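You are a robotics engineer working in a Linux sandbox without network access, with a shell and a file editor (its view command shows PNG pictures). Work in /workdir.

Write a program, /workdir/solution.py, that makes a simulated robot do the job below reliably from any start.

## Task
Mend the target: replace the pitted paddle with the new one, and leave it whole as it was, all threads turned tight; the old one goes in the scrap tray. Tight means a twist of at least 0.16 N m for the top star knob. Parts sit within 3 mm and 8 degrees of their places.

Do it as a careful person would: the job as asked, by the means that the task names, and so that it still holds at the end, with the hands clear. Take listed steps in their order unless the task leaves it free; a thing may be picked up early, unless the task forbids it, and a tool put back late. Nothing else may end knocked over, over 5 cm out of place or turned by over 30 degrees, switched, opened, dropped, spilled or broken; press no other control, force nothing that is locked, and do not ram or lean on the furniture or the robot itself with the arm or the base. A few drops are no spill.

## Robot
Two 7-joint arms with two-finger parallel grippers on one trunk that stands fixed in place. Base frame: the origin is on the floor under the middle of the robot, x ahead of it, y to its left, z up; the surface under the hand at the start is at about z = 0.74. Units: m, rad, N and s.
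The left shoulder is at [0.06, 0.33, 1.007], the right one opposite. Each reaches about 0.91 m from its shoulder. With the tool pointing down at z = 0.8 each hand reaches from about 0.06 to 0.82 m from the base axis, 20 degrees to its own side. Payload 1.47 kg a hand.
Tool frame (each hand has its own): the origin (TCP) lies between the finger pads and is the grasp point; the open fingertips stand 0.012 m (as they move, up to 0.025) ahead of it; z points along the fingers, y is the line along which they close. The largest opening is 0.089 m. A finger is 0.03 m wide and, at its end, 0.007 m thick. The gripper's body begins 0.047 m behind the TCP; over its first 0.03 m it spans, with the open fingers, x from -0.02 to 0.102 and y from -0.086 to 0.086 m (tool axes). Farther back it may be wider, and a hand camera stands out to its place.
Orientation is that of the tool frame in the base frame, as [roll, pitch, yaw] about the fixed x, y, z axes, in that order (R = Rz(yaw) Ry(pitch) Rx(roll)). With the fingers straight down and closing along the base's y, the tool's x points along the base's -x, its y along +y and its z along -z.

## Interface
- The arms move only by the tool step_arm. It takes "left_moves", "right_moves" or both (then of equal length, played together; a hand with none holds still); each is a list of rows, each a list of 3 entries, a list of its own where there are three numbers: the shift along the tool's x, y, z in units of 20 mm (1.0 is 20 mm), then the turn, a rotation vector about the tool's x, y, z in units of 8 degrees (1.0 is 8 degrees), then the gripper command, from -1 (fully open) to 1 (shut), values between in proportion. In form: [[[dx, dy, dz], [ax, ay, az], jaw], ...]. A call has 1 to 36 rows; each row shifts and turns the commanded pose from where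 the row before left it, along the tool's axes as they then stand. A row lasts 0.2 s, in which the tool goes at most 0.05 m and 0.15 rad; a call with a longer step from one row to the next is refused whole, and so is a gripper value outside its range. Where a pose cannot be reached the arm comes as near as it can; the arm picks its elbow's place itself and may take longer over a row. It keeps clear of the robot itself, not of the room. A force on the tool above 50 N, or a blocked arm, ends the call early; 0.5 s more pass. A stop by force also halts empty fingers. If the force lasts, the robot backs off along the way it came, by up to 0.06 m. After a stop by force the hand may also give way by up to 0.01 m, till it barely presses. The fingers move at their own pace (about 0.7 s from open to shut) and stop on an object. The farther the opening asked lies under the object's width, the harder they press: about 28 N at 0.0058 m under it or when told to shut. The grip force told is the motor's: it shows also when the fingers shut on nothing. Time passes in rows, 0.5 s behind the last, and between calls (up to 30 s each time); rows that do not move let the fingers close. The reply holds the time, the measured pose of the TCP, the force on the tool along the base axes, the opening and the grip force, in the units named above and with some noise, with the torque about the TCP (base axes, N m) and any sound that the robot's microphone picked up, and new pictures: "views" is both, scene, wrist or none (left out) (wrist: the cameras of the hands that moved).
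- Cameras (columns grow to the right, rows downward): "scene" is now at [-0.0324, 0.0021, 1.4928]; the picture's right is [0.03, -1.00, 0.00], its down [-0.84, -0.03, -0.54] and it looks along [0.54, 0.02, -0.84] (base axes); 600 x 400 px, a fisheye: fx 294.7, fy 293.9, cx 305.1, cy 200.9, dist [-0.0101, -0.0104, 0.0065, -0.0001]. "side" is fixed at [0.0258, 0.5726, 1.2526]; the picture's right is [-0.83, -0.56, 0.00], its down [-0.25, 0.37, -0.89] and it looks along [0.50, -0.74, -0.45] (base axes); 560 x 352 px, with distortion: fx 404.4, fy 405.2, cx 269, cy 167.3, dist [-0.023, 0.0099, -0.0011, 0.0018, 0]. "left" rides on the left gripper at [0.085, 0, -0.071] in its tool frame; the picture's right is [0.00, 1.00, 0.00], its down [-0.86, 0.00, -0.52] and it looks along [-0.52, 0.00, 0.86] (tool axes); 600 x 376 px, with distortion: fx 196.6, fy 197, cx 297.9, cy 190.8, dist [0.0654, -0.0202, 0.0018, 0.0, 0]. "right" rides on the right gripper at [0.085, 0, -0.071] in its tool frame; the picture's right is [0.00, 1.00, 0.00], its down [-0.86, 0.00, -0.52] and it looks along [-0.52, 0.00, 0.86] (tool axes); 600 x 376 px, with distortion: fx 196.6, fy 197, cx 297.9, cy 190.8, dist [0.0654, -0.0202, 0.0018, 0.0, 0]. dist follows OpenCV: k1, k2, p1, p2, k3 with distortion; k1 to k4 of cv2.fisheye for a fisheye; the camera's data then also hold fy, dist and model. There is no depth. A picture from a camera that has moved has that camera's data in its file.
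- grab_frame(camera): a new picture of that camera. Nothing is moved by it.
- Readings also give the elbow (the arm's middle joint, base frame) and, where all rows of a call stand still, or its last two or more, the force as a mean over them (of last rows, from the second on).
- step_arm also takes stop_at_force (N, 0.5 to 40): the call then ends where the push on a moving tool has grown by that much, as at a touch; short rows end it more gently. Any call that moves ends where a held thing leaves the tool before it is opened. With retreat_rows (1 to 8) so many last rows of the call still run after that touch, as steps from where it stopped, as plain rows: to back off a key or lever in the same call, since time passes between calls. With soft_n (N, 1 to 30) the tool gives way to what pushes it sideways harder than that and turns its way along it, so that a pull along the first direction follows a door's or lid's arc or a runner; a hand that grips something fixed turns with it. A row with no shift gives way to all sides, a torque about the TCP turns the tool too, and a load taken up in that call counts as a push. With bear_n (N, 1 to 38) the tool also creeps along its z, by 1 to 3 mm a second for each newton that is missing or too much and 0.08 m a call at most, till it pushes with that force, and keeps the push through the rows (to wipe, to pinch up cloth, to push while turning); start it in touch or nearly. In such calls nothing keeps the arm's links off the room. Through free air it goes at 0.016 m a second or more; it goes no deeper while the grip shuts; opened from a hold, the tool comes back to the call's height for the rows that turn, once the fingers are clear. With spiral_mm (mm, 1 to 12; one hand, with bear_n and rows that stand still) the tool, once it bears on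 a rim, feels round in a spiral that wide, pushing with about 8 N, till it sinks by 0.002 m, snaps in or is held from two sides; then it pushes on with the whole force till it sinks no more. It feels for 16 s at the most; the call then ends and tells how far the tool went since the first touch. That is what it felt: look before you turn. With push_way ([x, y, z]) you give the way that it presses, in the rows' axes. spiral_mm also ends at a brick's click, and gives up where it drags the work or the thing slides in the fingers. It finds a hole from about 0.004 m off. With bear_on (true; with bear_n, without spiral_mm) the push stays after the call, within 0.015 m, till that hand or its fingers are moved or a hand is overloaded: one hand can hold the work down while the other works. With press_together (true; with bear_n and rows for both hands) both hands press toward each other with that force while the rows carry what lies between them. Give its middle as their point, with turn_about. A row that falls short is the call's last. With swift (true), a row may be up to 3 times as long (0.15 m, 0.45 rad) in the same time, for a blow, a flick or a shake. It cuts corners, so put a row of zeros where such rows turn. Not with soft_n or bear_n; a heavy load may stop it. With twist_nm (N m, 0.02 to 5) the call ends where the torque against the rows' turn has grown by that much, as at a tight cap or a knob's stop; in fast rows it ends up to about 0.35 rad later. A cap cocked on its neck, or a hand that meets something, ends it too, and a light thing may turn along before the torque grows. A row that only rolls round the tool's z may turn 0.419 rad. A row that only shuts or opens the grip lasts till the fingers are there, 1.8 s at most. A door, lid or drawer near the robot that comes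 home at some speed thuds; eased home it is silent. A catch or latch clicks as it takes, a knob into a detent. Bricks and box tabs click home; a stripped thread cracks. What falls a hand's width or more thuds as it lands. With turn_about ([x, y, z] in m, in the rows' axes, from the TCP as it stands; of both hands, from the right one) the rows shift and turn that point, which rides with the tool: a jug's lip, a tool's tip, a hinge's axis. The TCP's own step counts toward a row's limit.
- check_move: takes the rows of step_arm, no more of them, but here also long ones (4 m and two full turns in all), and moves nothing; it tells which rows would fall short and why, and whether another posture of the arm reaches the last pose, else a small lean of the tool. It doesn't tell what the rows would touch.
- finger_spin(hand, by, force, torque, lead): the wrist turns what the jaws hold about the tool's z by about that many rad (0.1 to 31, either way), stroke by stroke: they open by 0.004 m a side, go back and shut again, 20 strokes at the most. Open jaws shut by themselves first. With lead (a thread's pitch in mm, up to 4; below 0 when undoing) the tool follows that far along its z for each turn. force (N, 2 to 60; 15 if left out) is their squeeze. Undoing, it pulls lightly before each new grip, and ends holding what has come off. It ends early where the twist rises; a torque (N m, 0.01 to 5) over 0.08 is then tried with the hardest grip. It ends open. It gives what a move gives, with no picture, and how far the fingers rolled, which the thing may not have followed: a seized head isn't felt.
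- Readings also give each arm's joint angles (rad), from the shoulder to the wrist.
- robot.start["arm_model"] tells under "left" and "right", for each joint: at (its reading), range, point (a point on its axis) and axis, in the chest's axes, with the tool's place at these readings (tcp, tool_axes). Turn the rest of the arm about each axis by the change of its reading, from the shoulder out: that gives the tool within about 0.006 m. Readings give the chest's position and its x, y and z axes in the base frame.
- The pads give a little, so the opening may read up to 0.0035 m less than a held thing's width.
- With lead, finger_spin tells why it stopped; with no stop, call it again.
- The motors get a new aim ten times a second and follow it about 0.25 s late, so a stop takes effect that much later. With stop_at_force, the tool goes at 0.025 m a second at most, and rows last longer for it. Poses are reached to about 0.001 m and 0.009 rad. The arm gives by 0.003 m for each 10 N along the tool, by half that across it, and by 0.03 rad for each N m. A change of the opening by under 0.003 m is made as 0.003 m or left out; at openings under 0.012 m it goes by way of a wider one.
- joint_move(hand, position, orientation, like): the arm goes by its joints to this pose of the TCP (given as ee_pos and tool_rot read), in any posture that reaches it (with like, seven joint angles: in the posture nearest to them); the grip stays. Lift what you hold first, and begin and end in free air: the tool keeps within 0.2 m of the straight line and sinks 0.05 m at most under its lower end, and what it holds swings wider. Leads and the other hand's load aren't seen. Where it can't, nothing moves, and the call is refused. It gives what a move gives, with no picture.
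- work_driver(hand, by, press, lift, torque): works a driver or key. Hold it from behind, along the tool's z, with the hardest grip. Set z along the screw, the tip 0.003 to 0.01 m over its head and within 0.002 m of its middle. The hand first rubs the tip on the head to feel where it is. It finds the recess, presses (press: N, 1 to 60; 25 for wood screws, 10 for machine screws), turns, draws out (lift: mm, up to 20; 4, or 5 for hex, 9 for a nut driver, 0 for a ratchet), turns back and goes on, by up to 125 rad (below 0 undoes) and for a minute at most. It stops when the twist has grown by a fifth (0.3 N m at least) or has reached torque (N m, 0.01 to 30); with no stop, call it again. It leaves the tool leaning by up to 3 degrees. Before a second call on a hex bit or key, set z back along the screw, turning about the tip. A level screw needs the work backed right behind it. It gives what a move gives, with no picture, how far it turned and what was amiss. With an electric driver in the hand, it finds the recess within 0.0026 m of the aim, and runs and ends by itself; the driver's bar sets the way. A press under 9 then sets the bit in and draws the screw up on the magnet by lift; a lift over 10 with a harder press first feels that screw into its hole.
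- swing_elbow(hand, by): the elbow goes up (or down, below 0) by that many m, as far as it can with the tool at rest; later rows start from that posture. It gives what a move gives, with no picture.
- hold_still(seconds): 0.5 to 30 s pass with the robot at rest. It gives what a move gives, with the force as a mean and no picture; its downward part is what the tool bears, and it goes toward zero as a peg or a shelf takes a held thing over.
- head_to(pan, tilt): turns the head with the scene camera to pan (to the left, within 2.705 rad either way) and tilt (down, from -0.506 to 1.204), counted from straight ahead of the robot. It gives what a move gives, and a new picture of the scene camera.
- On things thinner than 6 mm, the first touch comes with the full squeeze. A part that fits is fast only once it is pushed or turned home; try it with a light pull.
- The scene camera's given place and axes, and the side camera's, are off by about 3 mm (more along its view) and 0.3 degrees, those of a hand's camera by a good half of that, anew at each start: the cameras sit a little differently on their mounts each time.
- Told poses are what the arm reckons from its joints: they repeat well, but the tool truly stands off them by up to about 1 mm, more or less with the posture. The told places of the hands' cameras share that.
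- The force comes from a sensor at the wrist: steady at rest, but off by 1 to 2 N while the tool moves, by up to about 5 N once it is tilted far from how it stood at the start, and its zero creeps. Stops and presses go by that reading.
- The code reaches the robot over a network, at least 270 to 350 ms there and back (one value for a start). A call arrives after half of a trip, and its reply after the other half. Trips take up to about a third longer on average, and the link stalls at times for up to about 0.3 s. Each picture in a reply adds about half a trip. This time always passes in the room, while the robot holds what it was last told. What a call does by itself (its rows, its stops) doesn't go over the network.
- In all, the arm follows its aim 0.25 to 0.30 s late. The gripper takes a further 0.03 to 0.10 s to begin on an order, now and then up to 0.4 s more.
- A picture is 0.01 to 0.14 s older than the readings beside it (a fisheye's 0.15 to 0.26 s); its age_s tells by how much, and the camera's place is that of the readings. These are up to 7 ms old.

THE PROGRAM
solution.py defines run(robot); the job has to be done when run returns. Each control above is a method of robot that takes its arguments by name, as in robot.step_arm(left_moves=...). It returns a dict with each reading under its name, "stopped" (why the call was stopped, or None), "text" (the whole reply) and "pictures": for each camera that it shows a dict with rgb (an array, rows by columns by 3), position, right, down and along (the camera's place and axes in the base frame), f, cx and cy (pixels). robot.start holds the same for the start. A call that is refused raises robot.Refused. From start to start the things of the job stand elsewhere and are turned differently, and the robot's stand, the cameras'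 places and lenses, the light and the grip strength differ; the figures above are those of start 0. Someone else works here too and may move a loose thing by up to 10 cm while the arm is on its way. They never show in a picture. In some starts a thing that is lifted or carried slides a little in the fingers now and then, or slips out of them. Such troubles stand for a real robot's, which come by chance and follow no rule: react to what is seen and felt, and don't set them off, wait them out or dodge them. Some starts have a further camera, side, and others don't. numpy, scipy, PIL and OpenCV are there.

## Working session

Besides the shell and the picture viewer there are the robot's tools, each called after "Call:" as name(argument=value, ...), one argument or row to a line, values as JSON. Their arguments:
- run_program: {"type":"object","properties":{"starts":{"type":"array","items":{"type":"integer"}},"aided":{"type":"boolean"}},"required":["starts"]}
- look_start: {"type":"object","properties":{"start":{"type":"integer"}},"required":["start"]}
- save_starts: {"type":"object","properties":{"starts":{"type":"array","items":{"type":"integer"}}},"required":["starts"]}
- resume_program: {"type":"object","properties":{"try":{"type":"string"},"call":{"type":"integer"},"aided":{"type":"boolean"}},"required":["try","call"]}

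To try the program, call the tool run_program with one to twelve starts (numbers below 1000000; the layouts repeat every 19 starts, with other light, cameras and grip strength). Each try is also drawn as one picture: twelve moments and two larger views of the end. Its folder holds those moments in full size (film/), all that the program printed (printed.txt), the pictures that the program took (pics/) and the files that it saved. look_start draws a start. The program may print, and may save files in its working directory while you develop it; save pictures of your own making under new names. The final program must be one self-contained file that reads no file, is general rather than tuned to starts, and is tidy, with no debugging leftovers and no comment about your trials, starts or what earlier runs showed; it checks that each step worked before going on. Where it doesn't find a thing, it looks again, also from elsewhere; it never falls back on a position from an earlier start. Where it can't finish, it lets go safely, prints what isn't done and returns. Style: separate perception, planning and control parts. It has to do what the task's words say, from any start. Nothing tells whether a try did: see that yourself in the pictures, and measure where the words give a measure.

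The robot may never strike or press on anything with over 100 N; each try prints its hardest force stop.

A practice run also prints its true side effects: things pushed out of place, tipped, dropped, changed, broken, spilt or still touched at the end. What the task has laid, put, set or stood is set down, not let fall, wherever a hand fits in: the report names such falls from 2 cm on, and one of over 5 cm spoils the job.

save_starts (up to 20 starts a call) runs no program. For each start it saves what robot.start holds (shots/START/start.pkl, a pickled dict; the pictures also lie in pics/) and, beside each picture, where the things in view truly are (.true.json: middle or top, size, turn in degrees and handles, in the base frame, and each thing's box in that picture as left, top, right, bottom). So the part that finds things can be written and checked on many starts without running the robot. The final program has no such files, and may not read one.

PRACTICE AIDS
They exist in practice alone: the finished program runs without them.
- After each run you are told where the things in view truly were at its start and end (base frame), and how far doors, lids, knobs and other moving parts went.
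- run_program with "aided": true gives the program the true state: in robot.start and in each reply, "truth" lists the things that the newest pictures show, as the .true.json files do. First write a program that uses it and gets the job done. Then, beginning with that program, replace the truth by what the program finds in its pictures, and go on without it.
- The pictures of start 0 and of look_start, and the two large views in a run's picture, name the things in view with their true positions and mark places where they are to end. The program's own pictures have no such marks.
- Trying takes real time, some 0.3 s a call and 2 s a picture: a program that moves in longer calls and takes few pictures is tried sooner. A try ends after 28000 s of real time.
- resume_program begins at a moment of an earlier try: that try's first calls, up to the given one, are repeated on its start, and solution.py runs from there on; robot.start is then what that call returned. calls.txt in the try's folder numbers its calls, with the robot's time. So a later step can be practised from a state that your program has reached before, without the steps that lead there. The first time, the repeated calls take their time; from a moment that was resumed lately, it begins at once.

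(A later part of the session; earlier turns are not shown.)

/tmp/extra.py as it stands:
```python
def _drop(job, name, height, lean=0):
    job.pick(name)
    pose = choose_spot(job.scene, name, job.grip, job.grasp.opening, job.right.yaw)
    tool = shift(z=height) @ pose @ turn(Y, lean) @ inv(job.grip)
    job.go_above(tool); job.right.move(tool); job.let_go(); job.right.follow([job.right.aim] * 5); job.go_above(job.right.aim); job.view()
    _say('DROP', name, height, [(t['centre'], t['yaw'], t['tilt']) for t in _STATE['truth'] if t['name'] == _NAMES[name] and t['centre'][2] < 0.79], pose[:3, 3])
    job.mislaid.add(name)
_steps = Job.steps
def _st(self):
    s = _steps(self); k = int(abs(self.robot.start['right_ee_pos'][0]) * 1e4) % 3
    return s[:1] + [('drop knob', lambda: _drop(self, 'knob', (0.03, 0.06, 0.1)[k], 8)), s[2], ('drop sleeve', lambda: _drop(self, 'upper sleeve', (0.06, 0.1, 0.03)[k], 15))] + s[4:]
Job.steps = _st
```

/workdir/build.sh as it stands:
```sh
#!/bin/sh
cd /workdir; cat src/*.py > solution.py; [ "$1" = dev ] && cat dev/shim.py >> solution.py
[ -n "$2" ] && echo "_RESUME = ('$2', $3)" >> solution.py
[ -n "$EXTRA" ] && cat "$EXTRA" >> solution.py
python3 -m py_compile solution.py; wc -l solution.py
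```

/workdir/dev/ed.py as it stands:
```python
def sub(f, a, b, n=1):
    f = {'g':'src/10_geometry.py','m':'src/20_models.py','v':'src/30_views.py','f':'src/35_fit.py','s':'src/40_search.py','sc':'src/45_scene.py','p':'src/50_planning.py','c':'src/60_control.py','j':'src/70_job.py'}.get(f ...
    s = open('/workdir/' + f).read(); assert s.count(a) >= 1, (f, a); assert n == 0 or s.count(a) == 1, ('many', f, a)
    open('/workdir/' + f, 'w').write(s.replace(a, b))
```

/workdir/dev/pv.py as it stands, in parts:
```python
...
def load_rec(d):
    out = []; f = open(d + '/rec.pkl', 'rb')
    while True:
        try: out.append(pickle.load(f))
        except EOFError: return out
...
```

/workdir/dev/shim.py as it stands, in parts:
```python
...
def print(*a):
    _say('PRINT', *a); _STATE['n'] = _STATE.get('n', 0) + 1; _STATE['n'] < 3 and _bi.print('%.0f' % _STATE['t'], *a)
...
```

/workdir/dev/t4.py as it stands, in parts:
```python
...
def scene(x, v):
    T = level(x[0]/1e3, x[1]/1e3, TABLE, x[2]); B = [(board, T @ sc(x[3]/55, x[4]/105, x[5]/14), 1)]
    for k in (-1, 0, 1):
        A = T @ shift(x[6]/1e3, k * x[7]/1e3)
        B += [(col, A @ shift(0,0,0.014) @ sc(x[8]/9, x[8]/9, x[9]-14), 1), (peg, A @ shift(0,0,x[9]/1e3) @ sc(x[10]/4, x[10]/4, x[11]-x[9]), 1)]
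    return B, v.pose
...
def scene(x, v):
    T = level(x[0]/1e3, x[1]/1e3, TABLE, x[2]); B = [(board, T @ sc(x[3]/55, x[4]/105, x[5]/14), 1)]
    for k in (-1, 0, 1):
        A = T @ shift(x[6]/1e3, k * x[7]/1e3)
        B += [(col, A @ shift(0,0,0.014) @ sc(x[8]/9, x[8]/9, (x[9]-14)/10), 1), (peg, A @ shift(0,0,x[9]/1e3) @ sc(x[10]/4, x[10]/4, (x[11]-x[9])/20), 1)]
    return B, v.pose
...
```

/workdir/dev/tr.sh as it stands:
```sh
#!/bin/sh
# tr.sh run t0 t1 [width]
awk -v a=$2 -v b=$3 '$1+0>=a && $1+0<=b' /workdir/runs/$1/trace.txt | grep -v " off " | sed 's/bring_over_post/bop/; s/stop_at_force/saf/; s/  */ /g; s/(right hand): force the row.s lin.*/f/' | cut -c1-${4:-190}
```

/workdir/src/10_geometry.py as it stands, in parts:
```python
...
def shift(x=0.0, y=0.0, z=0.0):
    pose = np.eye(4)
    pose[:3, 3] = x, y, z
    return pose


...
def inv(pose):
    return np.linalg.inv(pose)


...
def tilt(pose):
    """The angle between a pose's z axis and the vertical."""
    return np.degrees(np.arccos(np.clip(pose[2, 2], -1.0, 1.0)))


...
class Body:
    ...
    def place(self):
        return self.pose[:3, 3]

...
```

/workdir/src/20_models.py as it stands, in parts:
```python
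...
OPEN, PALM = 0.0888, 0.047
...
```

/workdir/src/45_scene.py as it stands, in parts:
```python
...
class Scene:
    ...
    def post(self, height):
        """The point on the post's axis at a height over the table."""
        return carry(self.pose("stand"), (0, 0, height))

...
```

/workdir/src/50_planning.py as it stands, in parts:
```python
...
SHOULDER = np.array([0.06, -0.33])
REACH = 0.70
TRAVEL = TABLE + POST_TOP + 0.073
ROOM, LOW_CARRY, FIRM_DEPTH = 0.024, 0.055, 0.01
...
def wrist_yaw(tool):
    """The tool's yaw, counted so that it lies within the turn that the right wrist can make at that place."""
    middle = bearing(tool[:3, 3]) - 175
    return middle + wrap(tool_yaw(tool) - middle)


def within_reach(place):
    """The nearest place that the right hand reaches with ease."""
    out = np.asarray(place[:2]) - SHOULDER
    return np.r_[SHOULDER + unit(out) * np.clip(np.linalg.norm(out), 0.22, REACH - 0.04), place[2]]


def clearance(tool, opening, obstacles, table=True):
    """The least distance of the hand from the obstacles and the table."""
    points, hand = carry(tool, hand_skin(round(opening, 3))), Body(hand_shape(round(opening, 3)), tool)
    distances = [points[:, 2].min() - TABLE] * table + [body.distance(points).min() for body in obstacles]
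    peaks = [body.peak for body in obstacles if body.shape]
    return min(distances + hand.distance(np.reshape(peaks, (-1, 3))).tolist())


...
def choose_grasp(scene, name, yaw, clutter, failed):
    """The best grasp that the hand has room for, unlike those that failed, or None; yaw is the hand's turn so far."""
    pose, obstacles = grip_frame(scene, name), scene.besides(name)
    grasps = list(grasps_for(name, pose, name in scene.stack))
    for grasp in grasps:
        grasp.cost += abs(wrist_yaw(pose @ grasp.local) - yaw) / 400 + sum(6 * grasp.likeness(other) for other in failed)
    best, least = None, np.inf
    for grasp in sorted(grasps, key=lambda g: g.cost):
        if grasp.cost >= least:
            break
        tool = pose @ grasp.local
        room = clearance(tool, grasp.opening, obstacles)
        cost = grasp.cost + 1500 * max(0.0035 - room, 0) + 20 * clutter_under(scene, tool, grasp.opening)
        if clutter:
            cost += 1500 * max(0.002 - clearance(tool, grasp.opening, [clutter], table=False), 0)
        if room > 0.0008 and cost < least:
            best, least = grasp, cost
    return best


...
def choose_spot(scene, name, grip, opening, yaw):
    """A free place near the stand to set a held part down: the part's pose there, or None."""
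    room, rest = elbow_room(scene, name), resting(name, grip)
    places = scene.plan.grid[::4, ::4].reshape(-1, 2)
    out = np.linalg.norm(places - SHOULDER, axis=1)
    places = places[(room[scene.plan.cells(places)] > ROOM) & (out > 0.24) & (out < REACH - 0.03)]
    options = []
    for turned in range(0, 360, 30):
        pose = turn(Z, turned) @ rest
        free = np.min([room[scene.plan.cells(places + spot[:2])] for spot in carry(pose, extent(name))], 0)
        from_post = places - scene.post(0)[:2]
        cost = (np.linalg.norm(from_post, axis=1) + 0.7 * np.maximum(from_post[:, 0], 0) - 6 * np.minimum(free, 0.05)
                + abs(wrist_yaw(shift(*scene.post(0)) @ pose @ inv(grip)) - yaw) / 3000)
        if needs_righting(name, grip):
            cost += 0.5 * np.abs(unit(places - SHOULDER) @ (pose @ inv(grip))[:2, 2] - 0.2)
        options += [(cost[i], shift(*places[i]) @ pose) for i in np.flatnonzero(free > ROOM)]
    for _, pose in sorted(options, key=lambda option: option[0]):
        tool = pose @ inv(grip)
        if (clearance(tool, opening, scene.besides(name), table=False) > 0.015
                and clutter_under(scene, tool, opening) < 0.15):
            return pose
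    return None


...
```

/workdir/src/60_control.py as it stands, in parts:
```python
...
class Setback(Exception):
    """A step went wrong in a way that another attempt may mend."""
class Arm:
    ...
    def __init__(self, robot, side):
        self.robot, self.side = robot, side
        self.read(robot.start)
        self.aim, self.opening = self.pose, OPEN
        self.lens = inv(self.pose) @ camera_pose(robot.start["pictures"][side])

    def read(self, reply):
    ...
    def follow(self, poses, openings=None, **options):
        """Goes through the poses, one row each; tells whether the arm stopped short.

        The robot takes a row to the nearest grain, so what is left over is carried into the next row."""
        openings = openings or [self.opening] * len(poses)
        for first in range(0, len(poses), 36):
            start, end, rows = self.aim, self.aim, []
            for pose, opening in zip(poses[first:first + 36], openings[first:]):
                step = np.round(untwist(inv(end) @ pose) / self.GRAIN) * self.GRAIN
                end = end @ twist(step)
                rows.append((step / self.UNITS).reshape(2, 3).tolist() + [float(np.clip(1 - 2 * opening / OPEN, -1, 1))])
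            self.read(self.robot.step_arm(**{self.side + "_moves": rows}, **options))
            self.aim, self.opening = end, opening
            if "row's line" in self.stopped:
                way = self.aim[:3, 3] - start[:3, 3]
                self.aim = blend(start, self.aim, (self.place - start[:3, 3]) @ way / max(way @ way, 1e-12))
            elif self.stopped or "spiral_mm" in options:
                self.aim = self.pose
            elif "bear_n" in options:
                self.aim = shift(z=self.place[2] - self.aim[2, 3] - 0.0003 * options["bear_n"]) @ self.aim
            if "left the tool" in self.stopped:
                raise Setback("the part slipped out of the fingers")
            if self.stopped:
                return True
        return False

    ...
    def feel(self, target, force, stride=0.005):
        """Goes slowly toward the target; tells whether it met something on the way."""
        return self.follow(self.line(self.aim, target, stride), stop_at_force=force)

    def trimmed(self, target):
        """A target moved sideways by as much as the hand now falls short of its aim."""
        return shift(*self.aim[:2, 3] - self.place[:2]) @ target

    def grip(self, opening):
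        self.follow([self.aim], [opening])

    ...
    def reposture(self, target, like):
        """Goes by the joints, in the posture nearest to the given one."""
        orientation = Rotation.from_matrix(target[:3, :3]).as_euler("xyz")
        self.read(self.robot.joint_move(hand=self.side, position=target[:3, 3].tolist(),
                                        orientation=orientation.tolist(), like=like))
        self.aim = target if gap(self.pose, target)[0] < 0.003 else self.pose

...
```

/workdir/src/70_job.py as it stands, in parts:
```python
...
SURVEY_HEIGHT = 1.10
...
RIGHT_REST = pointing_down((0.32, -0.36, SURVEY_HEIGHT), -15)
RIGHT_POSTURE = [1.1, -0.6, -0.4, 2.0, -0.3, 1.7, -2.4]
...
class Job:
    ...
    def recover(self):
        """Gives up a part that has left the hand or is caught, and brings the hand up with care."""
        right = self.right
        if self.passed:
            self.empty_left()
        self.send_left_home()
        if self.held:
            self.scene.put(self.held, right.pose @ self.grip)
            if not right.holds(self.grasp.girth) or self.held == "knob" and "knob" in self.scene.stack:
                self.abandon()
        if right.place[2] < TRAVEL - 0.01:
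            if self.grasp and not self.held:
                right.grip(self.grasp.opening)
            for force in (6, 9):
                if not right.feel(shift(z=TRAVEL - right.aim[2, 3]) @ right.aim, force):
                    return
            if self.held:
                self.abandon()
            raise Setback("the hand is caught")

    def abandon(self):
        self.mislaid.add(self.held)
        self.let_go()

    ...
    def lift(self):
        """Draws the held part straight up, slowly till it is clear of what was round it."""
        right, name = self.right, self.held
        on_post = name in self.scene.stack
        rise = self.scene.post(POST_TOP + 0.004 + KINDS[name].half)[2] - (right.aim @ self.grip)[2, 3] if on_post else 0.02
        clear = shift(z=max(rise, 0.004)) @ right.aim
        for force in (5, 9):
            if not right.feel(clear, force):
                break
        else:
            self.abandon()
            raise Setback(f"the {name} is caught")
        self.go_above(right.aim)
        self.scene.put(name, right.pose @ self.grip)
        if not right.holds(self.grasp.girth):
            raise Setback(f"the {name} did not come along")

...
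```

```bash
cd /workdir && cat > /tmp/a.py <<'EOF'
exec(open('/workdir/dev/pv.py').read())
R=load_rec('runs/022_start50'); last={}; tm=0
for i,(n,kw,rep) in enumerate(R):
    if isinstance(rep,dict): tm=rep.get('time_s',tm)
    if isinstance(rep,dict) and 'truth' in rep and n=='grab_frame':
        for t in rep['truth']:
            if t['name'] in('new paddle','yellow paddle','white paddle','scrap tray','target stand') and 'yaw' in t:
                k=(tuple(t['centre']),t['yaw'])
                if last.get(t['name'])!=k and tm>330: print(i,tm,t['name'],k)
                last[t['name']]=k
EOF
python3 /tmp/a.py | head -50
```

```text
Traceback (most recent call last):
  File "/tmp/a.py", line 8, in <module>
    k=(tuple(t['centre']),t['yaw'])
             ~^^^^^^^^^^
KeyError: 'centre'
```

```bash
cd /workdir && sed -i "s/and 'yaw' in t:/and 'yaw' in t and 'centre' in t:/" /tmp/a.py; python3 /tmp/a.py | head -50
```

```text
140 333.8 white paddle ((0.555, -0.136, 0.788), -55.0)
140 333.8 new paddle ((0.508, -0.071, 0.836), 127.0)
179 412.6 white paddle ((0.555, -0.135, 0.789), -54.0)
179 412.6 new paddle ((0.508, -0.07, 0.837), 127.0)
183 417.8 white paddle ((0.555, -0.135, 0.788), -54.0)
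183 417.8 new paddle ((0.508, -0.071, 0.836), 127.0)
194 440.4 yellow paddle ((0.558, -0.137, 0.961), -56.0)
202 456.1 white paddle ((0.555, -0.135, 0.789), -55.0)
202 456.1 new paddle ((0.508, -0.07, 0.837), 127.0)
202 456.1 yellow paddle ((0.556, -0.136, 0.884), -54.0)
220 496.6 white paddle ((0.555, -0.136, 0.788), -55.0)
220 496.6 new paddle ((0.513, -0.067, 0.838), 118.0)
220 496.6 yellow paddle ((0.553, -0.137, 0.884), -59.0)
277 642.7 new paddle ((0.513, -0.068, 0.837), 118.0)
277 642.7 yellow paddle ((0.553, -0.138, 0.884), -60.0)
279 646.7 scrap tray ((0.536, 0.145, 0.755), -92.0)
```

```bash
cd /workdir && dev/tr.sh 022_start50 458 500 220
```

```text
 459.5 #204 put_on.leave.move r 3 [ 0.5328 -0.1033 0.9579] F [-0.2, -0.1, -0.4] Tz -0.01 w 0.0384 
 461.0 #205 leave.go_above.travel r 3 [ 0.5327 -0.1039 0.9851] F [-0.2, 0.1, 0.1] Tz 0.0 w 0.0384 
 461.0 refine yellow paddle 1 0.97 at [ 0.533 -0.103 0.885] err [ 0.7 -0.4 1.1] yaw -54.6/-54 tilt 0.1/3
 461.0 ===== put back the yellow paddle True
 461.0 grasp knob cost 1.7 open 0.039 [ 0.0005 0.0049 -0.0152] yaw -308 room 0.0016
 464.6 #207 close_on.go_above.travel r 10 [0.4459 0.0277 0.9859] F [0.3, 0.0, -0.1] Tz 0.0 w 0.0384 
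 464.6 refine stand 1 0.99 at [ 0.533 -0.103 0.74 ] err [ 1.4 -0.3 0.3] yaw -54.8/-55 tilt 0.0/0
 464.6 refine knob 1 0.71 at [0.448 0.034 0.756] err [ 4.1 -1.9 2.4] yaw -36.4/-6 tilt 174.0/61
 464.6 grasp knob cost 1.5 open 0.039 [ 0.0004 0.005 -0.0152] yaw -306 room 0.0025
 467.7 #209 close_on.hover.move r 6 [0.4268 0.0052 0.8235] F [-0.1, 0.1, 0.1] Tz -0.01 w 0.0384 
 467.7 refine knob 2 0.57 at [0.448 0.034 0.758] err [ 4.2 -2.3 3.6] yaw -36.2/-6 tilt 173.6/61
 467.7 grasp knob clutter 0.1000 cost 1.5 open 0.039 [ 0.0005 0.0049 -0.0152] yaw -306 room 0.0026
 470.0 #211 close_on.hover.move r 1 [0.4328 0.013 0.8073] F [0.0, -0.1, 0.0] Tz 0.02 w 0.0384 
 472.5 #212 close_on.reach_for.feel r 8 {'saf': 4} [0.4448 0.0278 0.7722] F [0.1, -0.3, 0.0] Tz 0.03 w 0.0384 
 473.8 #213 close_on.reach_for.grip r 1 [0.4448 0.0278 0.7726] F [0.3, -0.1, 0.3] Tz 0.03 w 0.0364 
 473.8 PRINT Trying to screw the knob on tight: the fingers did not get hold of the knob
 475.1 #214 recover.grip r 1 [0.4448 0.0278 0.7725] F [0.1, -0.1, 0.0] Tz 0.03 w 0.0396 
 477.0 #215 recover.feel r 36 {'saf': 6} [0.4427 0.0301 0.7862] F [-1.4, 2.2, -0.9] Tz 0.03 w 0.0392 STOP 5 f
 485.1 #216 recover.feel r 36 {'saf': 9} [0.4447 0.0271 0.9654] F [0.0, 0.1, -0.1] Tz 0.01 w 0.0396 
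 486.8 #217 recover.feel r 4 {'saf': 9} [0.4444 0.027 0.9853] F [0.0, 0.1, -0.1] Tz 0.0 w 0.0396 
 494.9 #218 survey.view_from.travel r 36 [ 0.333 -0.3216 1.0877] F [0.3, -0.2, 0.3] Tz -0.01 w 0.0396 
 496.6 #219 survey.view_from.travel r 4 [ 0.321 -0.3603 1.0998] F [0.1, 0.3, 0.0] Tz 0.0 w 0.0396 
 499.8 #221 survey.view_from.travel r 9 [ 0.3307 -0.0003 1.1002] F [0.3, 0.1, -0.1] Tz 0.01 w 0.0396 
```

```bash
cd /workdir && cat > /tmp/e.py <<'EOF'
exec(open('dev/ed.py').read())
sub('p', '''    out = np.asarray(place[:2]) - SHOULDER
    return np.r_[''', '''    out = np.array([max(place[0], 0.22), place[1]]) - SHOULDER
    return np.r_[''')
sub('p', '''        room = clearance(tool, grasp.opening, obstacles)
''', '''        rises = (0.0,) if tilt(tool) > 168 else np.arange(0.0, 0.16, 0.02)
        room = min(clearance(shift(z=rise) @ tool, grasp.opening, obstacles) - 0.05 * rise for rise in rises)
''')
sub('p', '''        cost = (np.linalg.norm(from_post, axis=1) + 0.7 * np.maximum(from_post[:, 0], 0) - 6 * np.minimum(free, 0.05)
                + abs(wrist_yaw(shift(*scene.post(0)) @ pose @ inv(grip)) - yaw) / 3000)
''', '''        cost = np.linalg.norm(from_post, axis=1) - 6 * np.minimum(free, 0.05)
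        cost += 0.7 * np.maximum(from_post[:, 0], 0) + 2 * np.maximum(NEAR_EDGE - places[:, 0], 0)
        cost += abs(wrist_yaw(shift(*scene.post(0)) @ pose @ inv(grip)) - yaw) / 3000
''')
sub('p', '''REACH = 0.70
''', '''REACH, NEAR_EDGE = 0.70, 0.34
''')
sub('c', '''        self.aim, self.opening = self.pose, OPEN
''', '''        self.aim, self.opening, self.strayed = self.pose, OPEN, False
''')
sub('c', '''            self.aim = self.pose
            raise Setback(f"the {self.side} arm''', '''            self.aim, self.strayed = self.pose, True
            raise Setback(f"the {self.side} arm''')
sub('c', '''        orientation = Rotation.from_matrix(target[:3, :3]).as_euler("xyz")
''', '''        orientation, self.strayed = Rotation.from_matrix(target[:3, :3]).as_euler("xyz"), False
''')
sub('j', '''        if right.place[2] < TRAVEL - 0.01:
            if self.grasp and not self.held:
                right.grip(self.grasp.opening)
            for force in (6, 9):
                if not right.feel(shift(z=TRAVEL - right.aim[2, 3]) @ right.aim, force):
                    return
            if self.held:
                self.abandon()
            raise Setback("the hand is caught")
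''', '''        if right.place[2] < TRAVEL - 0.01:
            if self.grasp and not self.held:
                right.grip(self.grasp.opening)
            if not right.rise(TRAVEL, (6, 9)):
                if self.held:
                    self.abandon()
                raise Setback("the hand is caught")
        if right.strayed and right.rise(SURVEY_HEIGHT, (6,)):
            right.reposture(RIGHT_REST, RIGHT_POSTURE)
''')
sub('c', '''    def trimmed(self, target):''', '''    def rise(self, height, forces):
        """Feels its way straight up to a height, pulling with each force in turn; tells whether it came free."""
        target = shift(z=height - self.aim[2, 3]) @ self.aim
        return any(not self.feel(target, force) for force in forces)

    def trimmed(self, target):''')
sub('j', '''        clear = shift(z=max(rise, 0.004)) @ right.aim
        for force in (5, 9):
            if not right.feel(clear, force):
                break
        else:
            self.abandon()
''', '''        if not right.rise(right.aim[2, 3] + max(rise, 0.004), (5, 9)):
            self.abandon()
''')
EOF
python3 /tmp/e.py; OMP_NUM_THREADS=1 timeout 550 python3 dev/srch.py '019' 'upper sleeve,knob'
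```

```text
(no output)
```

```bash
cd /workdir && pkill -f srch.py; EXTRA=/tmp/extra.py ./build.sh dev
```

```text
1902 solution.py
```

Call:
run_program(
  starts=[50,55,46,44],
  aided=true,
)

```text
start 50: the program ran to its end; ended at 803 s after 375 calls; force stops 0; side effects: none; picture: runs/023_start50/film.png
truly, at the start (base frame, m): target stand middle [0.532, -0.103, 0.826], turned -55.0 degrees; white paddle middle [0.555, -0.136, 0.789], turned -55.0 degrees; brass sleeve middle [0.532, -0.103, 0.813], turned -55.0 degrees; new paddle middle [0.453, -0.315, 0.773], turned -105.0 degrees; brass sleeve middle [0.532, -0.102, 0.861], turned -55.0 degrees; yellow paddle middle [0.555, -0.136, 0.884], turned -55.0 degrees; top star knob middle [0.532, -0.103, 0.914], turned -55.0 degrees; pitted paddle middle [0.509, -0.07, 0.836], turned 125.0 degrees; scrap tray top [0.535, 0.14, 0.744], turned -90.0 degrees; scrap tray middle [0.535, 0.14, 0.755], turned -90.0 degrees; wooden peg block middle [0.51, -0.311, 0.765], turned -90.0 degrees
truly, at the end (base frame, m): target stand middle [0.532, -0.103, 0.826], turned -55.0 degrees; white paddle middle [0.555, -0.136, 0.788], turned -55.0 degrees; brass sleeve middle [0.532, -0.103, 0.813], turned -55.0 degrees; new paddle middle [0.508, -0.071, 0.836], turned 128.0 degrees; brass sleeve middle [0.585, 0.2, 0.752], turned -104.0 degrees; yellow paddle middle [0.417, -0.156, 0.759], turned -60.0 degrees; top star knob middle [0.405, 0.001, 0.756], turned 115.0 degrees; pitted paddle middle [0.539, 0.141, 0.763], turned 45.0 degrees; scrap tray top [0.536, 0.14, 0.744], turned -89.0 degrees; patch pack middle [0.445, -0.43, 0.749], turned -86.0 degrees; wooden peg block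 middle [0.51, -0.311, 0.765], turned -90.0 degrees; mop box middle [0.545, -0.43, 0.748], turned -86.0 degrees; mailer left inner wall middle [0.48, -0.558, 0.741], turned to 0.0 degrees (shut 90.0, open 0.0)
truly, parts that move: mailer left inner wall turns from 90 (shut) to 0 (open) degrees: 0 at the start, 0 to 0 on the way, 0 at the end; mailer left wall top turns from 90 (shut) to 0 (open) degrees: 0 at the start, 0 to 0 on the way, 0 at the end; mailer left back ear turns from 90 (shut) to 0 (open) degrees: 0 at the start, 0 to 0 on the way, 0 at the end; mailer left outer wall turns from 90 (shut) to 0 (open) degrees: -0 at the start, -0 to -0 on the way, -0 at the end; mailer left lid wing turns from 90 (shut) to 0 (open) degrees: 0 at the start, 0 to 0 on the way, 0 at the end; mailer lid turns from 90 (shut) to 0 (open) degrees: -0 at the start, -0 to -0 on the way, -0 at the end; mailer back wall turns from 90 (shut) to 0 (open) degrees: -0 at the start, -0 to -0 on the way, -0 at the end; mailer tuck flap turns from 90 (shut) to 0 (open) degrees: -0 at the start, -0 to -0 on the way, -0 at the end
366 Trying to put back the sleeve: the part slipped out of the fingers
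368 Trying to put back the sleeve: the right arm did not get where it was sent

start 55: the program ran to its end; ended at 658 s after 265 calls; force stops 0; side effects: none; picture: runs/023_start55/film.png
truly, at the start (base frame, m): target stand middle [0.47, -0.083, 0.826], turned -70.0 degrees; white paddle middle [0.484, -0.121, 0.789], turned -70.0 degrees; brass sleeve middle [0.47, -0.083, 0.813], turned -70.0 degrees; new paddle middle [0.332, -0.107, 0.759], turned 151.0 degrees; brass sleeve middle [0.47, -0.082, 0.861], turned -70.0 degrees; yellow paddle middle [0.484, -0.121, 0.884], turned -70.0 degrees; top star knob middle [0.47, -0.083, 0.914], turned -70.0 degrees; pitted paddle middle [0.457, -0.045, 0.837], turned 110.0 degrees; scrap tray top [0.385, 0.14, 0.744], turned -90.0 degrees; scrap tray middle [0.385, 0.14, 0.755], turned -90.0 degrees; wooden peg block middle [0.39, -0.27, 0.765], turned -90.0 degrees
truly, at the end (base frame, m): target stand middle [0.471, -0.083, 0.826], turned -70.0 degrees; white paddle middle [0.484, -0.121, 0.789], turned -70.0 degrees; brass sleeve middle [0.47, -0.082, 0.813], turned -71.0 degrees; new paddle middle [0.457, -0.044, 0.836], turned 109.0 degrees; brass sleeve middle [0.47, -0.082, 0.861], turned -108.0 degrees; yellow paddle middle [0.484, -0.121, 0.884], turned -70.0 degrees; top star knob middle [0.471, -0.083, 0.914], turned -83.0 degrees; pitted paddle middle [0.384, 0.143, 0.763], turned 56.0 degrees; scrap tray top [0.385, 0.14, 0.744], turned -90.0 degrees; patch pack middle [0.295, -0.43, 0.749], turned -86.0 degrees; mop box middle [0.395, -0.43, 0.748], turned -86.0 degrees; wooden peg block middle [0.39, -0.27, 0.765], turned -90.0 degrees; mailer left inner wall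 middle [0.33, -0.558, 0.741], turned to 0.0 degrees (shut 90.0, open 0.0); mailer left wall top middle [0.33, -0.59, 0.741], turned to 0.0 degrees (shut 90.0, open 0.0); mailer left outer wall middle [0.33, -0.622, 0.741], turned to -0.0 degrees (shut 90.0, open 0.0)
truly, parts that move: mailer left inner wall turns from 90 (shut) to 0 (open) degrees: 0 at the start, 0 to 0 on the way, 0 at the end; mailer left wall top turns from 90 (shut) to 0 (open) degrees: 0 at the start, 0 to 0 on the way, 0 at the end; mailer left outer wall turns from 90 (shut) to 0 (open) degrees: -0 at the start, -0 to -0 on the way, -0 at the end; mailer left lid wing turns from 90 (shut) to 0 (open) degrees: 0 at the start, 0 to 0 on the way, 0 at the end; mailer left back ear turns from 90 (shut) to 0 (open) degrees: 0 at the start, 0 to 0 on the way, 0 at the end
348 Trying to put back the sleeve: the right arm did not get where it was sent
394 Trying to put back the sleeve: the upper sleeve had fallen over and has to be picked up anew

start 46: the program ran to its end; ended at 852 s after 337 calls; force stops 0; side effects: none; picture: runs/023_start46/film.png
truly, at the start (base frame, m): target stand middle [0.478, -0.116, 0.826], turned -94.0 degrees; white paddle middle [0.475, -0.157, 0.789], turned -94.0 degrees; brass sleeve middle [0.478, -0.116, 0.813], turned -94.0 degrees; new paddle middle [0.61, -0.265, 0.759], turned -34.0 degrees; brass sleeve middle [0.478, -0.116, 0.861], turned -94.0 degrees; yellow paddle middle [0.475, -0.157, 0.884], turned -94.0 degrees; top star knob middle [0.478, -0.116, 0.914], turned -94.0 degrees; pitted paddle middle [0.481, -0.076, 0.837], turned 86.0 degrees; scrap tray top [0.535, 0.09, 0.744], turned -90.0 degrees; scrap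 tray middle [0.535, 0.09, 0.755], turned -90.0 degrees
truly, at the end (base frame, m): target stand middle [0.478, -0.116, 0.826], turned -94.0 degrees; white paddle middle [0.475, -0.156, 0.789], turned -94.0 degrees; brass sleeve middle [0.478, -0.116, 0.813], turned -94.0 degrees; new paddle middle [0.482, -0.076, 0.836], turned 84.0 degrees; brass sleeve middle [0.478, -0.116, 0.861], turned 49.0 degrees; yellow paddle middle [0.477, -0.157, 0.884], turned -92.0 degrees; top star knob middle [0.478, -0.116, 0.914], turned 49.0 degrees; pitted paddle middle [0.538, 0.092, 0.763], turned 41.0 degrees; scrap tray top [0.535, 0.09, 0.744], turned -90.0 degrees; patch pack middle [0.445, -0.48, 0.749], turned -86.0 degrees; wooden peg block middle [0.53, -0.319, 0.765], turned -106.0 degrees; mop box middle [0.545, -0.48, 0.748], turned -86.0 degrees
truly, parts that move: mailer left inner wall turns from 90 (shut) to 0 (open) degrees: 0 at the start, 0 to 0 on the way, 0 at the end; mailer left wall top turns from 90 (shut) to 0 (open) degrees: 0 at the start, 0 to 0 on the way, 0 at the end; mailer left back ear turns from 90 (shut) to 0 (open) degrees: 0 at the start, 0 to 0 on the way, 0 at the end; mailer left outer wall turns from 90 (shut) to 0 (open) degrees: -0 at the start, -0 to -0 on the way, -0 at the end
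515 Trying to screw the knob on tight: the knob is not where it was
550 Trying to screw the knob on tight: the right arm did not get where it was sent

start 44: the program ran to its end; ended at 839 s after 334 calls; force stops 0; side effects: none; picture: runs/023_start44/film.png
truly, at the start (base frame, m): target stand middle [0.474, -0.197, 0.826], turned -100.0 degrees; white paddle middle [0.467, -0.237, 0.789], turned -100.0 degrees; brass sleeve middle [0.474, -0.197, 0.813], turned -100.0 degrees; new paddle middle [0.437, -0.456, 0.746], turned -12.0 degrees; brass sleeve middle [0.474, -0.197, 0.861], turned -100.0 degrees; yellow paddle middle [0.467, -0.237, 0.884], turned -100.0 degrees; top star knob middle [0.474, -0.197, 0.914], turned -100.0 degrees; pitted paddle middle [0.482, -0.157, 0.837], turned 80.0 degrees; scrap tray top [0.435, 0.04, 0.744], turned -90.0 degrees; scrap tray middle [0.435, 0.04, 0.755], turned -90.0 degrees; wooden peg block middle [0.504, -0.391, 0.765], turned -101.0 degrees
truly, at the end (base frame, m): target stand middle [0.474, -0.197, 0.826], turned -101.0 degrees; white paddle middle [0.467, -0.236, 0.789], turned -101.0 degrees; brass sleeve middle [0.474, -0.196, 0.813], turned -101.0 degrees; new paddle middle [0.481, -0.157, 0.836], turned 80.0 degrees; brass sleeve middle [0.474, -0.197, 0.861], turned -51.0 degrees; yellow paddle middle [0.467, -0.237, 0.884], turned -100.0 degrees; top star knob middle [0.474, -0.197, 0.914], turned 54.0 degrees; pitted paddle middle [0.436, 0.05, 0.763], turned 46.0 degrees; scrap tray top [0.435, 0.05, 0.744], turned -93.0 degrees; patch pack middle [0.345, -0.53, 0.749], turned -86.0 degrees; wooden peg block middle [0.504, -0.391, 0.765], turned -101.0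 degrees; mop box middle [0.445, -0.531, 0.748], turned -86.0 degrees
truly, parts that move: mailer left inner wall turns from 90 (shut) to 0 (open) degrees: 0 at the start, 0 to 0 on the way, 0 at the end; mailer left wall top turns from 90 (shut) to 0 (open) degrees: 0 at the start, 0 to 0 on the way, 0 at the end; mailer left outer wall turns from 90 (shut) to 0 (open) degrees: -0 at the start, -0 to -0 on the way, -0 at the end; mailer left back ear turns from 90 (shut) to 0 (open) degrees: 0 at the start, 0 to 0 on the way, 0 at the end; mailer left lid wing turns from 90 (shut) to 0 (open) degrees: 0 at the start, 0 to 0 on the way, 0 at the end
437 Trying to put back the sleeve: the upper sleeve had fallen over and has to be picked up anew
582 Trying to screw the knob on tight: the knob had fallen over and has to be picked up anew
```

```bash
cd /workdir && for s in 50 55 46 44; do echo "--- $s"; dev/tr.sh 023_start$s 0 3000 200 | grep "PRINT\|DROP\|out of reach\|REFUSED\|CRASH\|END"; done; dev/tr.sh 023_start50 335 420 200 | grep -v "refine upper sleeve 2 0.[0-6]" | head -70
```

```text
--- 50
 172.9 DROP knob 0.1 [([0.405, 0.001, 0.756], 115.0, 90)] [ 0.42 -0.156 0.754]
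 246.2 DROP upper sleeve 0.03 [([0.595, 0.023, 0.748], 44.0, 90)] [ 0.624 -0.024 0.751]
 365.6 PRINT Trying to put back the sleeve: the part slipped out of the fingers
 368.3 #152 look_near.view_from.travel r 33 [0.6023 0.0134 0.9843] F [-0.1, -0.2, -0.3] Tz -0.01 w 0.0268 right hand out of reach, approached as far as the arm can: row 2 (row 2: the arm is stretched;
 368.3 PRINT Trying to put back the sleeve: the right arm did not get where it was sent
 370.0 #153 rise.<genexpr>.feel r 24 {'saf': 6} [0.6008 0.0128 0.9935] F [-0.2, 0.0, -0.4] Tz -0.01 w 0.0268 right hand out of reach, approached as far as the arm can: row 3 (row 3: the arm is stretch
 381.9 PRINT Trying to put back the sleeve: there is no room to grip the upper sleeve
 477.1 PRINT Trying to put back the sleeve: the upper sleeve is not to be found
 568.4 PRINT Trying to put back the sleeve: the upper sleeve is not to be found
 614.3 PRINT Trying to put back the sleeve: there is no room to grip the upper sleeve
 704.9 PRINT Trying to put back the sleeve: the upper sleeve is not to be found
 798.0 PRINT Trying to put back the sleeve: the upper sleeve is not to be found
 802.5 PRINT Not done: put back the sleeve; put back the yellow paddle; screw the knob on tight; check the target
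 802.5 END cpu 83
--- 55
 171.6 DROP knob 0.03 [([0.334, -0.01, 0.754], 24.0, 0)] [ 0.336 -0.012 0.754]
 244.8 DROP upper sleeve 0.06 [([0.512, 0.127, 0.748], 26.0, 90)] [0.54 0.048 0.751]
 346.5 #147 hover.go_above.travel r 36 [0.5181 0.1158 0.9834] F [0.7, 0.5, -0.8] Tz -0.01 w 0.0363 right hand out of reach, approached as far as the arm can: row 22 (row 22: the arm is stretched; shor
 347.6 #148 hover.go_above.travel r 6 [0.5168 0.1155 0.9838] F [0.4, 0.2, 0.2] Tz -0.01 w 0.0363 right hand out of reach, approached as far as the arm can: row 1 (row 1: the arm is stretched; short by
 347.6 PRINT Trying to put back the sleeve: the right arm did not get where it was sent
 348.8 #149 rise.<genexpr>.feel r 24 {'saf': 6} [0.5161 0.1146 0.9883] F [0.3, 0.2, 0.0] Tz -0.01 w 0.0363 right hand out of reach, approached as far as the arm can: row 2 (row 2: the arm is stretched
 394.1 PRINT Trying to put back the sleeve: the upper sleeve had fallen over and has to be picked up anew
 658.0 END cpu 53
--- 46
 177.9 DROP knob 0.03 [([0.358, -0.156, 0.754], 31.0, 180)] [ 0.384 -0.228 0.754]
 259.9 DROP upper sleeve 0.06 [([0.405, -0.128, 0.751], -123.0, 0)] [ 0.384 -0.228 0.751]
 515.1 PRINT Trying to screw the knob on tight: the knob is not where it was
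 549.9 #230 close_on.hover.move r 6 [ 0.6139 -0.1045 0.8477] F [0.3, -1.3, 0.0] Tz -0.04 w 0.0484 right hand out of reach, approached as far as the arm can: row 6 (row 6: joint 1 at its end (1 is at t
 549.9 PRINT Trying to screw the knob on tight: the right arm did not get where it was sent
 552.4 #232 rise.<genexpr>.feel r 28 {'saf': 6} [ 0.6144 -0.1053 0.8582] F [0.0, -1.3, 0.1] Tz -0.02 w 0.0484 right hand out of reach, approached as far as the arm can: row 3 (row 3: joint 1 at its en
 554.0 #233 rise.<genexpr>.feel r 23 {'saf': 6} [ 0.6146 -0.1072 0.8684] F [-0.2, -1.4, 0.1] Tz -0.02 w 0.0484 right hand out of reach, approached as far as the arm can: row 3 (row 3: joint 1 at its e
 599.5 PRINT Trying to screw the knob on tight: the knob had fallen over and has to be picked up anew
 659.7 PRINT Trying to screw the knob on tight: the knob had fallen over and has to be picked up anew
 852.3 END cpu 110
--- 44
 171.5 DROP knob 0.03 [([0.359, -0.269, 0.754], 23.0, 180)] [ 0.348 -0.18 0.754]
 245.8 DROP upper sleeve 0.06 [([0.376, -0.056, 0.748], 11.0, 90)] [ 0.372 -0.108 0.751]
 436.9 PRINT Trying to put back the sleeve: the upper sleeve had fallen over and has to be picked up anew
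 582.2 PRINT Trying to screw the knob on tight: the knob had fallen over and has to be picked up anew
 647.7 PRINT Trying to screw the knob on tight: the knob had fallen over and has to be picked up anew
 838.6 END cpu 86
 339.2 #134 put_on.slide_on.seek_hole r 5 {'bear_n': 4, 'spiral_mm': 1.5} [ 0.5351 -0.1114 0.8735] F [0.1, 0.0, -0.9] Tz 0.0 w 0.0188 the right tool went since the first touch: [-0.0013, -0.001, -0.06
 340.3 #135 put_on.slide_on.feel r 1 {'saf': 3} [ 0.5353 -0.1117 0.8689] F [-0.2, 0.0, -0.8] Tz 0.0 w 0.0188 
 340.3 refine stand 1 0.95 at [ 0.534 -0.104 0.74 ] err [ 1.6 -0.6 0.4] yaw -54.8/-55 tilt 0.0/0
 342.2 #137 leave.let_go.grip r 1 [ 0.5351 -0.1117 0.8691] F [0.0, 0.1, 0.1] Tz 0.0 w 0.0292 
 343.7 #138 put_on.leave.move r 3 [ 0.5349 -0.112 0.9188] F [0.1, 0.2, -0.2] Tz 0.0 w 0.0292 
 345.4 #139 leave.go_above.travel r 4 [ 0.5351 -0.1115 0.9851] F [-0.1, -0.1, 0.0] Tz 0.0 w 0.0292 
 345.4 refine new paddle 1 0.98 at [ 0.533 -0.104 0.838] err [ 1.2 -0.3 1.5] yaw 126.9/128 tilt 0.6/3
 345.4 ===== put on the new paddle True
 345.4 grasp upper sleeve cost 0.4 open 0.036 [-0.0225 0.0005 0.0107] yaw -224 room 0.0021
 350.9 #141 close_on.go_above.travel r 19 [0.6036 0.0153 0.985 ] F [0.0, 0.0, 0.3] Tz 0.0 w 0.036 
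 350.9 refine stand 1 0.98 at [ 0.533 -0.103 0.74 ] err [ 1. -0.2 0.4] yaw -54.7/-55 tilt 0.0/0
 350.9 refine upper sleeve 1 0.66 at [0.596 0.022 0.748] err [ 0.9 -0.8 0.2] yaw 39.0/44 tilt 89.8/90
 350.9 grasp upper sleeve cost 0.0 open 0.036 [-0.0227 0.0005 0.0107] yaw -224 room 0.0021
 353.9 #143 close_on.hover.move r 6 [ 0.625 -0.0063 0.823 ] F [0.2, -0.2, -0.1] Tz 0.01 w 0.036 
 353.9 refine upper sleeve 2 0.88 at [0.596 0.023 0.748] err [ 1. -0.3 0.3] yaw 28.5/44 tilt 89.5/90
 353.9 refine upper sleeve 2 0.72 at [0.594 0.025 0.745] err [-1.3 2. -2.6] yaw 2.9/44 tilt 5.9/90
 353.9 refine upper sleeve 2 0.84 at [0.595 0.023 0.748] err [ 0.5 0.1 -0.1] yaw 101.0/44 tilt 90.5/90
 353.9 refine upper sleeve 2 0.89 at [0.596 0.023 0.748] err [ 1.2 -0.4 0.4] yaw 19.7/44 tilt 90.9/90
 353.9 refine upper sleeve 2 0.88 at [0.596 0.023 0.748] err [ 1.2 -0.4 0.4] yaw -115.0/44 tilt 90.6/90
 353.9 refine upper sleeve 2 0.88 at [0.596 0.023 0.748] err [ 1.1 -0.4 0.4] yaw -4.1/44 tilt 91.2/90
 353.9 refine upper sleeve 2 0.88 at [0.596 0.023 0.748] err [ 1.1 -0.3 0.4] yaw 26.3/44 tilt 89.2/90
 353.9 grasp upper sleeve clutter 0.0020 cost 1.5 open 0.027 [-0.0224 0.001 0.0109] yaw -227 room 0.0017
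 356.9 #145 close_on.hover.grip r 1 [ 0.625 -0.0062 0.8233] F [0.3, -0.3, 0.3] Tz -0.01 w 0.0272 
 358.0 #146 close_on.hover.move r 1 [0.6168 0.0003 0.8063] F [-0.2, 0.0, 0.2] Tz -0.03 w 0.0272 
 360.5 #147 close_on.reach_for.feel r 8 {'saf': 4} [0.604 0.0145 0.7708] F [0.1, -0.2, 0.1] Tz -0.02 w 0.0272 
 361.8 #148 close_on.reach_for.grip r 1 [0.6039 0.0145 0.7708] F [0.1, -0.1, 0.1] Tz -0.02 w 0.0168 
 363.7 #149 rise.<genexpr>.feel r 5 {'saf': 5} [0.6037 0.015 0.7909] F [0.0, 0.0, 0.0] Tz -0.01 w 0.0168 
 365.6 #150 lift.go_above.travel r 7 [0.6029 0.0156 0.9829] F [-0.6, -0.2, -0.3] Tz -0.05 w 0.0 heard: thud / STOP 6 (right hand): the held thing left the tool; the commanded pose is now the measured 
 365.6 PRINT Trying to put back the sleeve: the part slipped out of the fingers
 366.9 #151 abandon.let_go.grip r 1 [0.603 0.0159 0.9833] F [0.3, 0.1, -0.1] Tz 0.02 w 0.0268 
 368.3 #152 look_near.view_from.travel r 33 [0.6023 0.0134 0.9843] F [-0.1, -0.2, -0.3] Tz -0.01 w 0.0268 right hand out of reach, approached as far as the arm can: row 2 (row 2: the arm is stretched;
 368.3 PRINT Trying to put back the sleeve: the right arm did not get where it was sent
 370.0 #153 rise.<genexpr>.feel r 24 {'saf': 6} [0.6008 0.0128 0.9935] F [-0.2, 0.0, -0.4] Tz -0.01 w 0.0268 right hand out of reach, approached as far as the arm can: row 3 (row 3: the arm is stretch
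 375.1 #154 recover.reposture r 0 [ 0.32 -0.36 1.0998] F [0.0, 0.0, -0.2] Tz 0.0 w 0.0268 
 378.9 #155 look_near.view_from.travel r 10 [ 0.6117 -0.0447 0.9867] F [0.1, 0.2, -0.1] Tz 0.0 w 0.0268 
 381.9 #157 look_near.view_from.travel r 4 [0.5729 0.0848 0.9846] F [0.1, 0.1, 0.3] Tz 0.0 w 0.0268 
 381.9 refine upper sleeve 2 0.71 at [0.588 0.2 0.75 ] err [ 2.6 -0.4 -1.7] yaw 1.8/-104 tilt 90.4/90
 381.9 refine upper sleeve 2 0.72 at [0.588 0.2 0.75 ] err [ 2.6 0.1 -2. ] yaw 155.7/-104 tilt 91.2/90
 381.9 refine upper sleeve 2 0.74 at [0.587 0.199 0.751] err [ 2.4 -0.9 -1.1] yaw 91.2/-104 tilt 90.0/90
 381.9 PRINT Trying to put back the sleeve: there is no room to grip the upper sleeve
 387.1 #159 survey.view_from.travel r 12 [ 0.3198 -0.36 1.0997] F [-0.5, 0.0, -0.1] Tz 0.0 w 0.0268 
 390.5 #161 survey.view_from.travel r 9 [0.33 0.001 1.1001] F [-0.2, -0.1, -0.2] Tz -0.01 w 0.0268 
 396.2 #163 survey.view_from.travel r 22 [ 0.5404 -0.0604 1.1002] F [0.4, 0.3, -0.3] Tz 0.0 w 0.0268 
 399.5 #165 survey.view_from.travel r 9 [ 0.5499 -0.4204 1.0996] F [-0.2, 0.1, -0.5] Tz -0.02 w 0.0268 
 405.2 #167 look_near.view_from.travel r 17 [ 0.6107 -0.6943 0.9851] F [0.1, -0.1, 0.0] Tz 0.0 w 0.0268 
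 407.3 #169 look_near.view_from.travel r 3 [ 0.6659 -0.5935 0.9855] F [0.1, 0.1, -0.3] Tz 0.01 w 0.0268 
 410.7 #171 look_near.view_from.travel r 6 [ 0.5898 -0.3354 0.9853] F [0.6, -0.2, 0.1] Tz 0.0 w 0.0268 
 413.2 #173 look_near.view_from.travel r 4 [ 0.622 -0.1988 0.9844] F [0.2, -0.1, 0.2] Tz 0.0 w 0.0268 
 418.7 #175 look_near.view_from.travel r 12 [ 0.6008 -0.7097 0.9864] F [0.1, -0.2, -0.3] Tz 0.0 w 0.0268 
```

```bash
cd /workdir && cat > dev/moved.py <<'EOF'
exec(open('/workdir/dev/pv.py').read())
R=load_rec('runs/'+sys.argv[1]); last={}; tm=0
for i,(n,kw,rep) in enumerate(R):
    if isinstance(rep,dict): tm=rep.get('time_s',tm)
    if isinstance(rep,dict) and 'truth' in rep and n=='grab_frame':
        for t in rep['truth']:
            if t['name'] in sys.argv[2].split(',') and 'yaw' in t and 'centre' in t:
                k=np.r_[np.array(t['centre'])*1000,t['yaw']]
                if t['name'] not in last or np.abs(last[t['name']]-k).max()>1.5: print(i,tm,t['name'],k); last[t['name']]=k
EOF
python3 dev/moved.py 023_start44 'scrap tray'; dev/tr.sh 023_start44 400 445 200 | grep -v refine
```

```text
6 8.8 scrap tray [435.  40. 755. -90.]
97 245.8 scrap tray [435.  50. 755. -93.]
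 404.0 #173 close_on.go_above.travel r 19 [ 0.3786 -0.0665 0.9855] F [-0.2, -0.2, 0.3] Tz -0.01 w 0.0351 
 404.0 grasp upper sleeve cost 0.0 open 0.036 [-0.0234 0.0001 0.0109] yaw -253 room 0.0021
 407.0 #175 close_on.hover.move r 6 [ 0.3872 -0.0959 0.8233] F [0.0, -1.0, 0.6] Tz -0.03 w 0.0351 
 407.0 grasp upper sleeve clutter 0.0050 cost 0.0 open 0.036 [-0.0233 -0.0007 -0.0101] yaw -259 room 0.0021
 409.9 #177 close_on.hover.move r 1 [ 0.3808 -0.0863 0.8066] F [-0.6, -0.8, 0.6] Tz -0.06 w 0.0351 
 412.5 #178 close_on.reach_for.feel r 9 {'saf': 4} [ 0.3774 -0.0665 0.7718] F [-0.2, -0.9, 0.6] Tz -0.04 w 0.0351 
 413.8 #179 close_on.reach_for.grip r 1 [ 0.3773 -0.0666 0.7719] F [-0.3, -1.1, 0.7] Tz -0.04 w 0.0167 
 415.7 #180 rise.<genexpr>.feel r 5 {'saf': 5} [ 0.3772 -0.0663 0.7912] F [-0.3, -1.0, 0.3] Tz -0.05 w 0.0167 
 417.9 #181 lift.go_above.travel r 7 [ 0.3778 -0.0669 0.9854] F [-0.3, -0.6, 0.3] Tz -0.03 w 0.0167 
 422.1 #182 park.go_above.travel r 16 [ 0.306 -0.086 0.9859] F [-0.1, -0.1, -0.4] Tz 0.01 w 0.0167 
 422.1 grip_on upper sleeve change [-0.4 -0.6 1.4 -0. -1. -0.3] share 0.89 at [ 0.325 -0.098 0.97 ] err [ 0.6 -1.4 -0.2] yaw -27.8/-6 tilt 167.3/10
 424.0 #184 set_down.go_above.travel r 1 [ 0.3047 -0.0858 0.9855] F [0.1, 0.0, -0.4] Tz -0.01 w 0.0167 
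 425.9 #185 set_down.lower.move r 5 [ 0.3033 -0.0859 0.8246] F [0.0, 0.0, -0.3] Tz 0.0 w 0.0167 
 428.7 #186 set_down.lower.feel r 10 {'saf': 3} [ 0.3039 -0.0864 0.7777] F [0.0, 0.2, -0.2] Tz -0.03 w 0.0167 
 431.1 #187 set_down.lower.feel r 11 {'saf': 2} [ 0.3032 -0.0864 0.7678] F [0.1, 0.2, 0.4] Tz -0.04 w 0.0167 STOP 8 f
 432.6 #188 leave.let_go.grip r 1 [ 0.3032 -0.0864 0.7678] F [0.2, 0.1, -0.1] Tz -0.04 w 0.0356 
 434.0 #189 lower.leave.move r 3 [ 0.2692 -0.0674 0.7992] F [0.1, 0.2, -0.2] Tz -0.04 w 0.0359 
 436.9 #191 leave.go_above.travel r 7 [ 0.2706 -0.0669 0.985 ] F [0.3, 0.1, 0.0] Tz -0.04 w 0.0359 
 436.9 PRINT Trying to put back the sleeve: the upper sleeve had fallen over and has to be picked up anew
 444.9 #192 look_near.view_from.travel r 35 [ 0.3478 -0.1635 0.9846] F [-0.1, -0.3, 0.6] Tz -0.01 w 0.0359 
```

```bash
cd /workdir && cat > /tmp/a.py <<'EOF'
exec(open('/workdir/dev/pv.py').read())
R=load_rec('runs/023_start44'); tm=0
for i,(n,kw,rep) in enumerate(R[:100]):
    if isinstance(rep,dict): tm=rep.get('time_s',tm)
    if isinstance(rep,dict) and 'truth' in rep and n=='grab_frame':
        print(i,tm,[(t['centre'],t['yaw']) for t in rep['truth'] if t['name']=='scrap tray' and 'centre' in t])
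EOF
python3 /tmp/a.py | tail -9;  dev/tr.sh 023_start44 232 246 200 | grep -v refine; ./build.sh dev
```

```text
18 44.8 [([0.435, 0.04, 0.755], -90.0)]
63 171.5 [([0.435, 0.04, 0.755], -90.0)]
65 173.3 [([0.435, 0.04, 0.755], -90.0)]
67 176.3 [([0.435, 0.04, 0.755], -90.0)]
69 197.0 [([0.435, 0.04, 0.755], -90.0)]
76 208.6 [([0.435, 0.04, 0.755], -90.0)]
83 220.4 [([0.435, 0.04, 0.755], -90.0)]
86 225.4 [([0.435, 0.04, 0.755], -90.0)]
97 245.8 [([0.435, 0.05, 0.755], -93.0)]
 232.0 #89 close_on.reach_for.grip r 1 [ 0.4746 -0.1971 0.8848] F [-0.1, -0.3, 0.3] Tz 0.0 w 0.0173 
 235.6 #90 rise.<genexpr>.feel r 14 {'saf': 5} [ 0.4749 -0.1975 0.9495] F [0.2, -0.4, 0.0] Tz 0.0 w 0.0173 
 237.1 #91 lift.go_above.travel r 3 [ 0.474 -0.1977 0.985 ] F [-0.1, -0.3, -0.3] Tz -0.01 w 0.0173 
 238.9 #92 _drop.go_above.travel r 4 [ 0.3722 -0.1138 0.9855] F [-0.2, -0.7, -0.2] Tz -0.01 w 0.0173 
 240.6 #93 _drop.move r 4 [ 0.3714 -0.1144 0.8324] F [-0.3, -0.8, -0.3] Tz 0.0 w 0.0173 
 241.8 #94 _drop.let_go.grip r 1 [ 0.3717 -0.1143 0.8329] F [0.0, -0.3, 0.1] Tz 0.0 w 0.0365 
 243.7 #95 _drop r 5 [ 0.3718 -0.1143 0.8329] F [0.0, -0.5, 0.1] Tz 0.0 w 0.0365 
 245.8 #96 _drop.go_above.travel r 6 [ 0.3723 -0.1141 0.9852] F [-0.1, -0.4, 0.2] Tz -0.01 w 0.0365 
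 245.8 DROP upper sleeve 0.06 [([0.376, -0.056, 0.748], 11.0, 90)] [ 0.372 -0.108 0.751]
 245.8 ===== drop sleeve True
1890 solution.py
```

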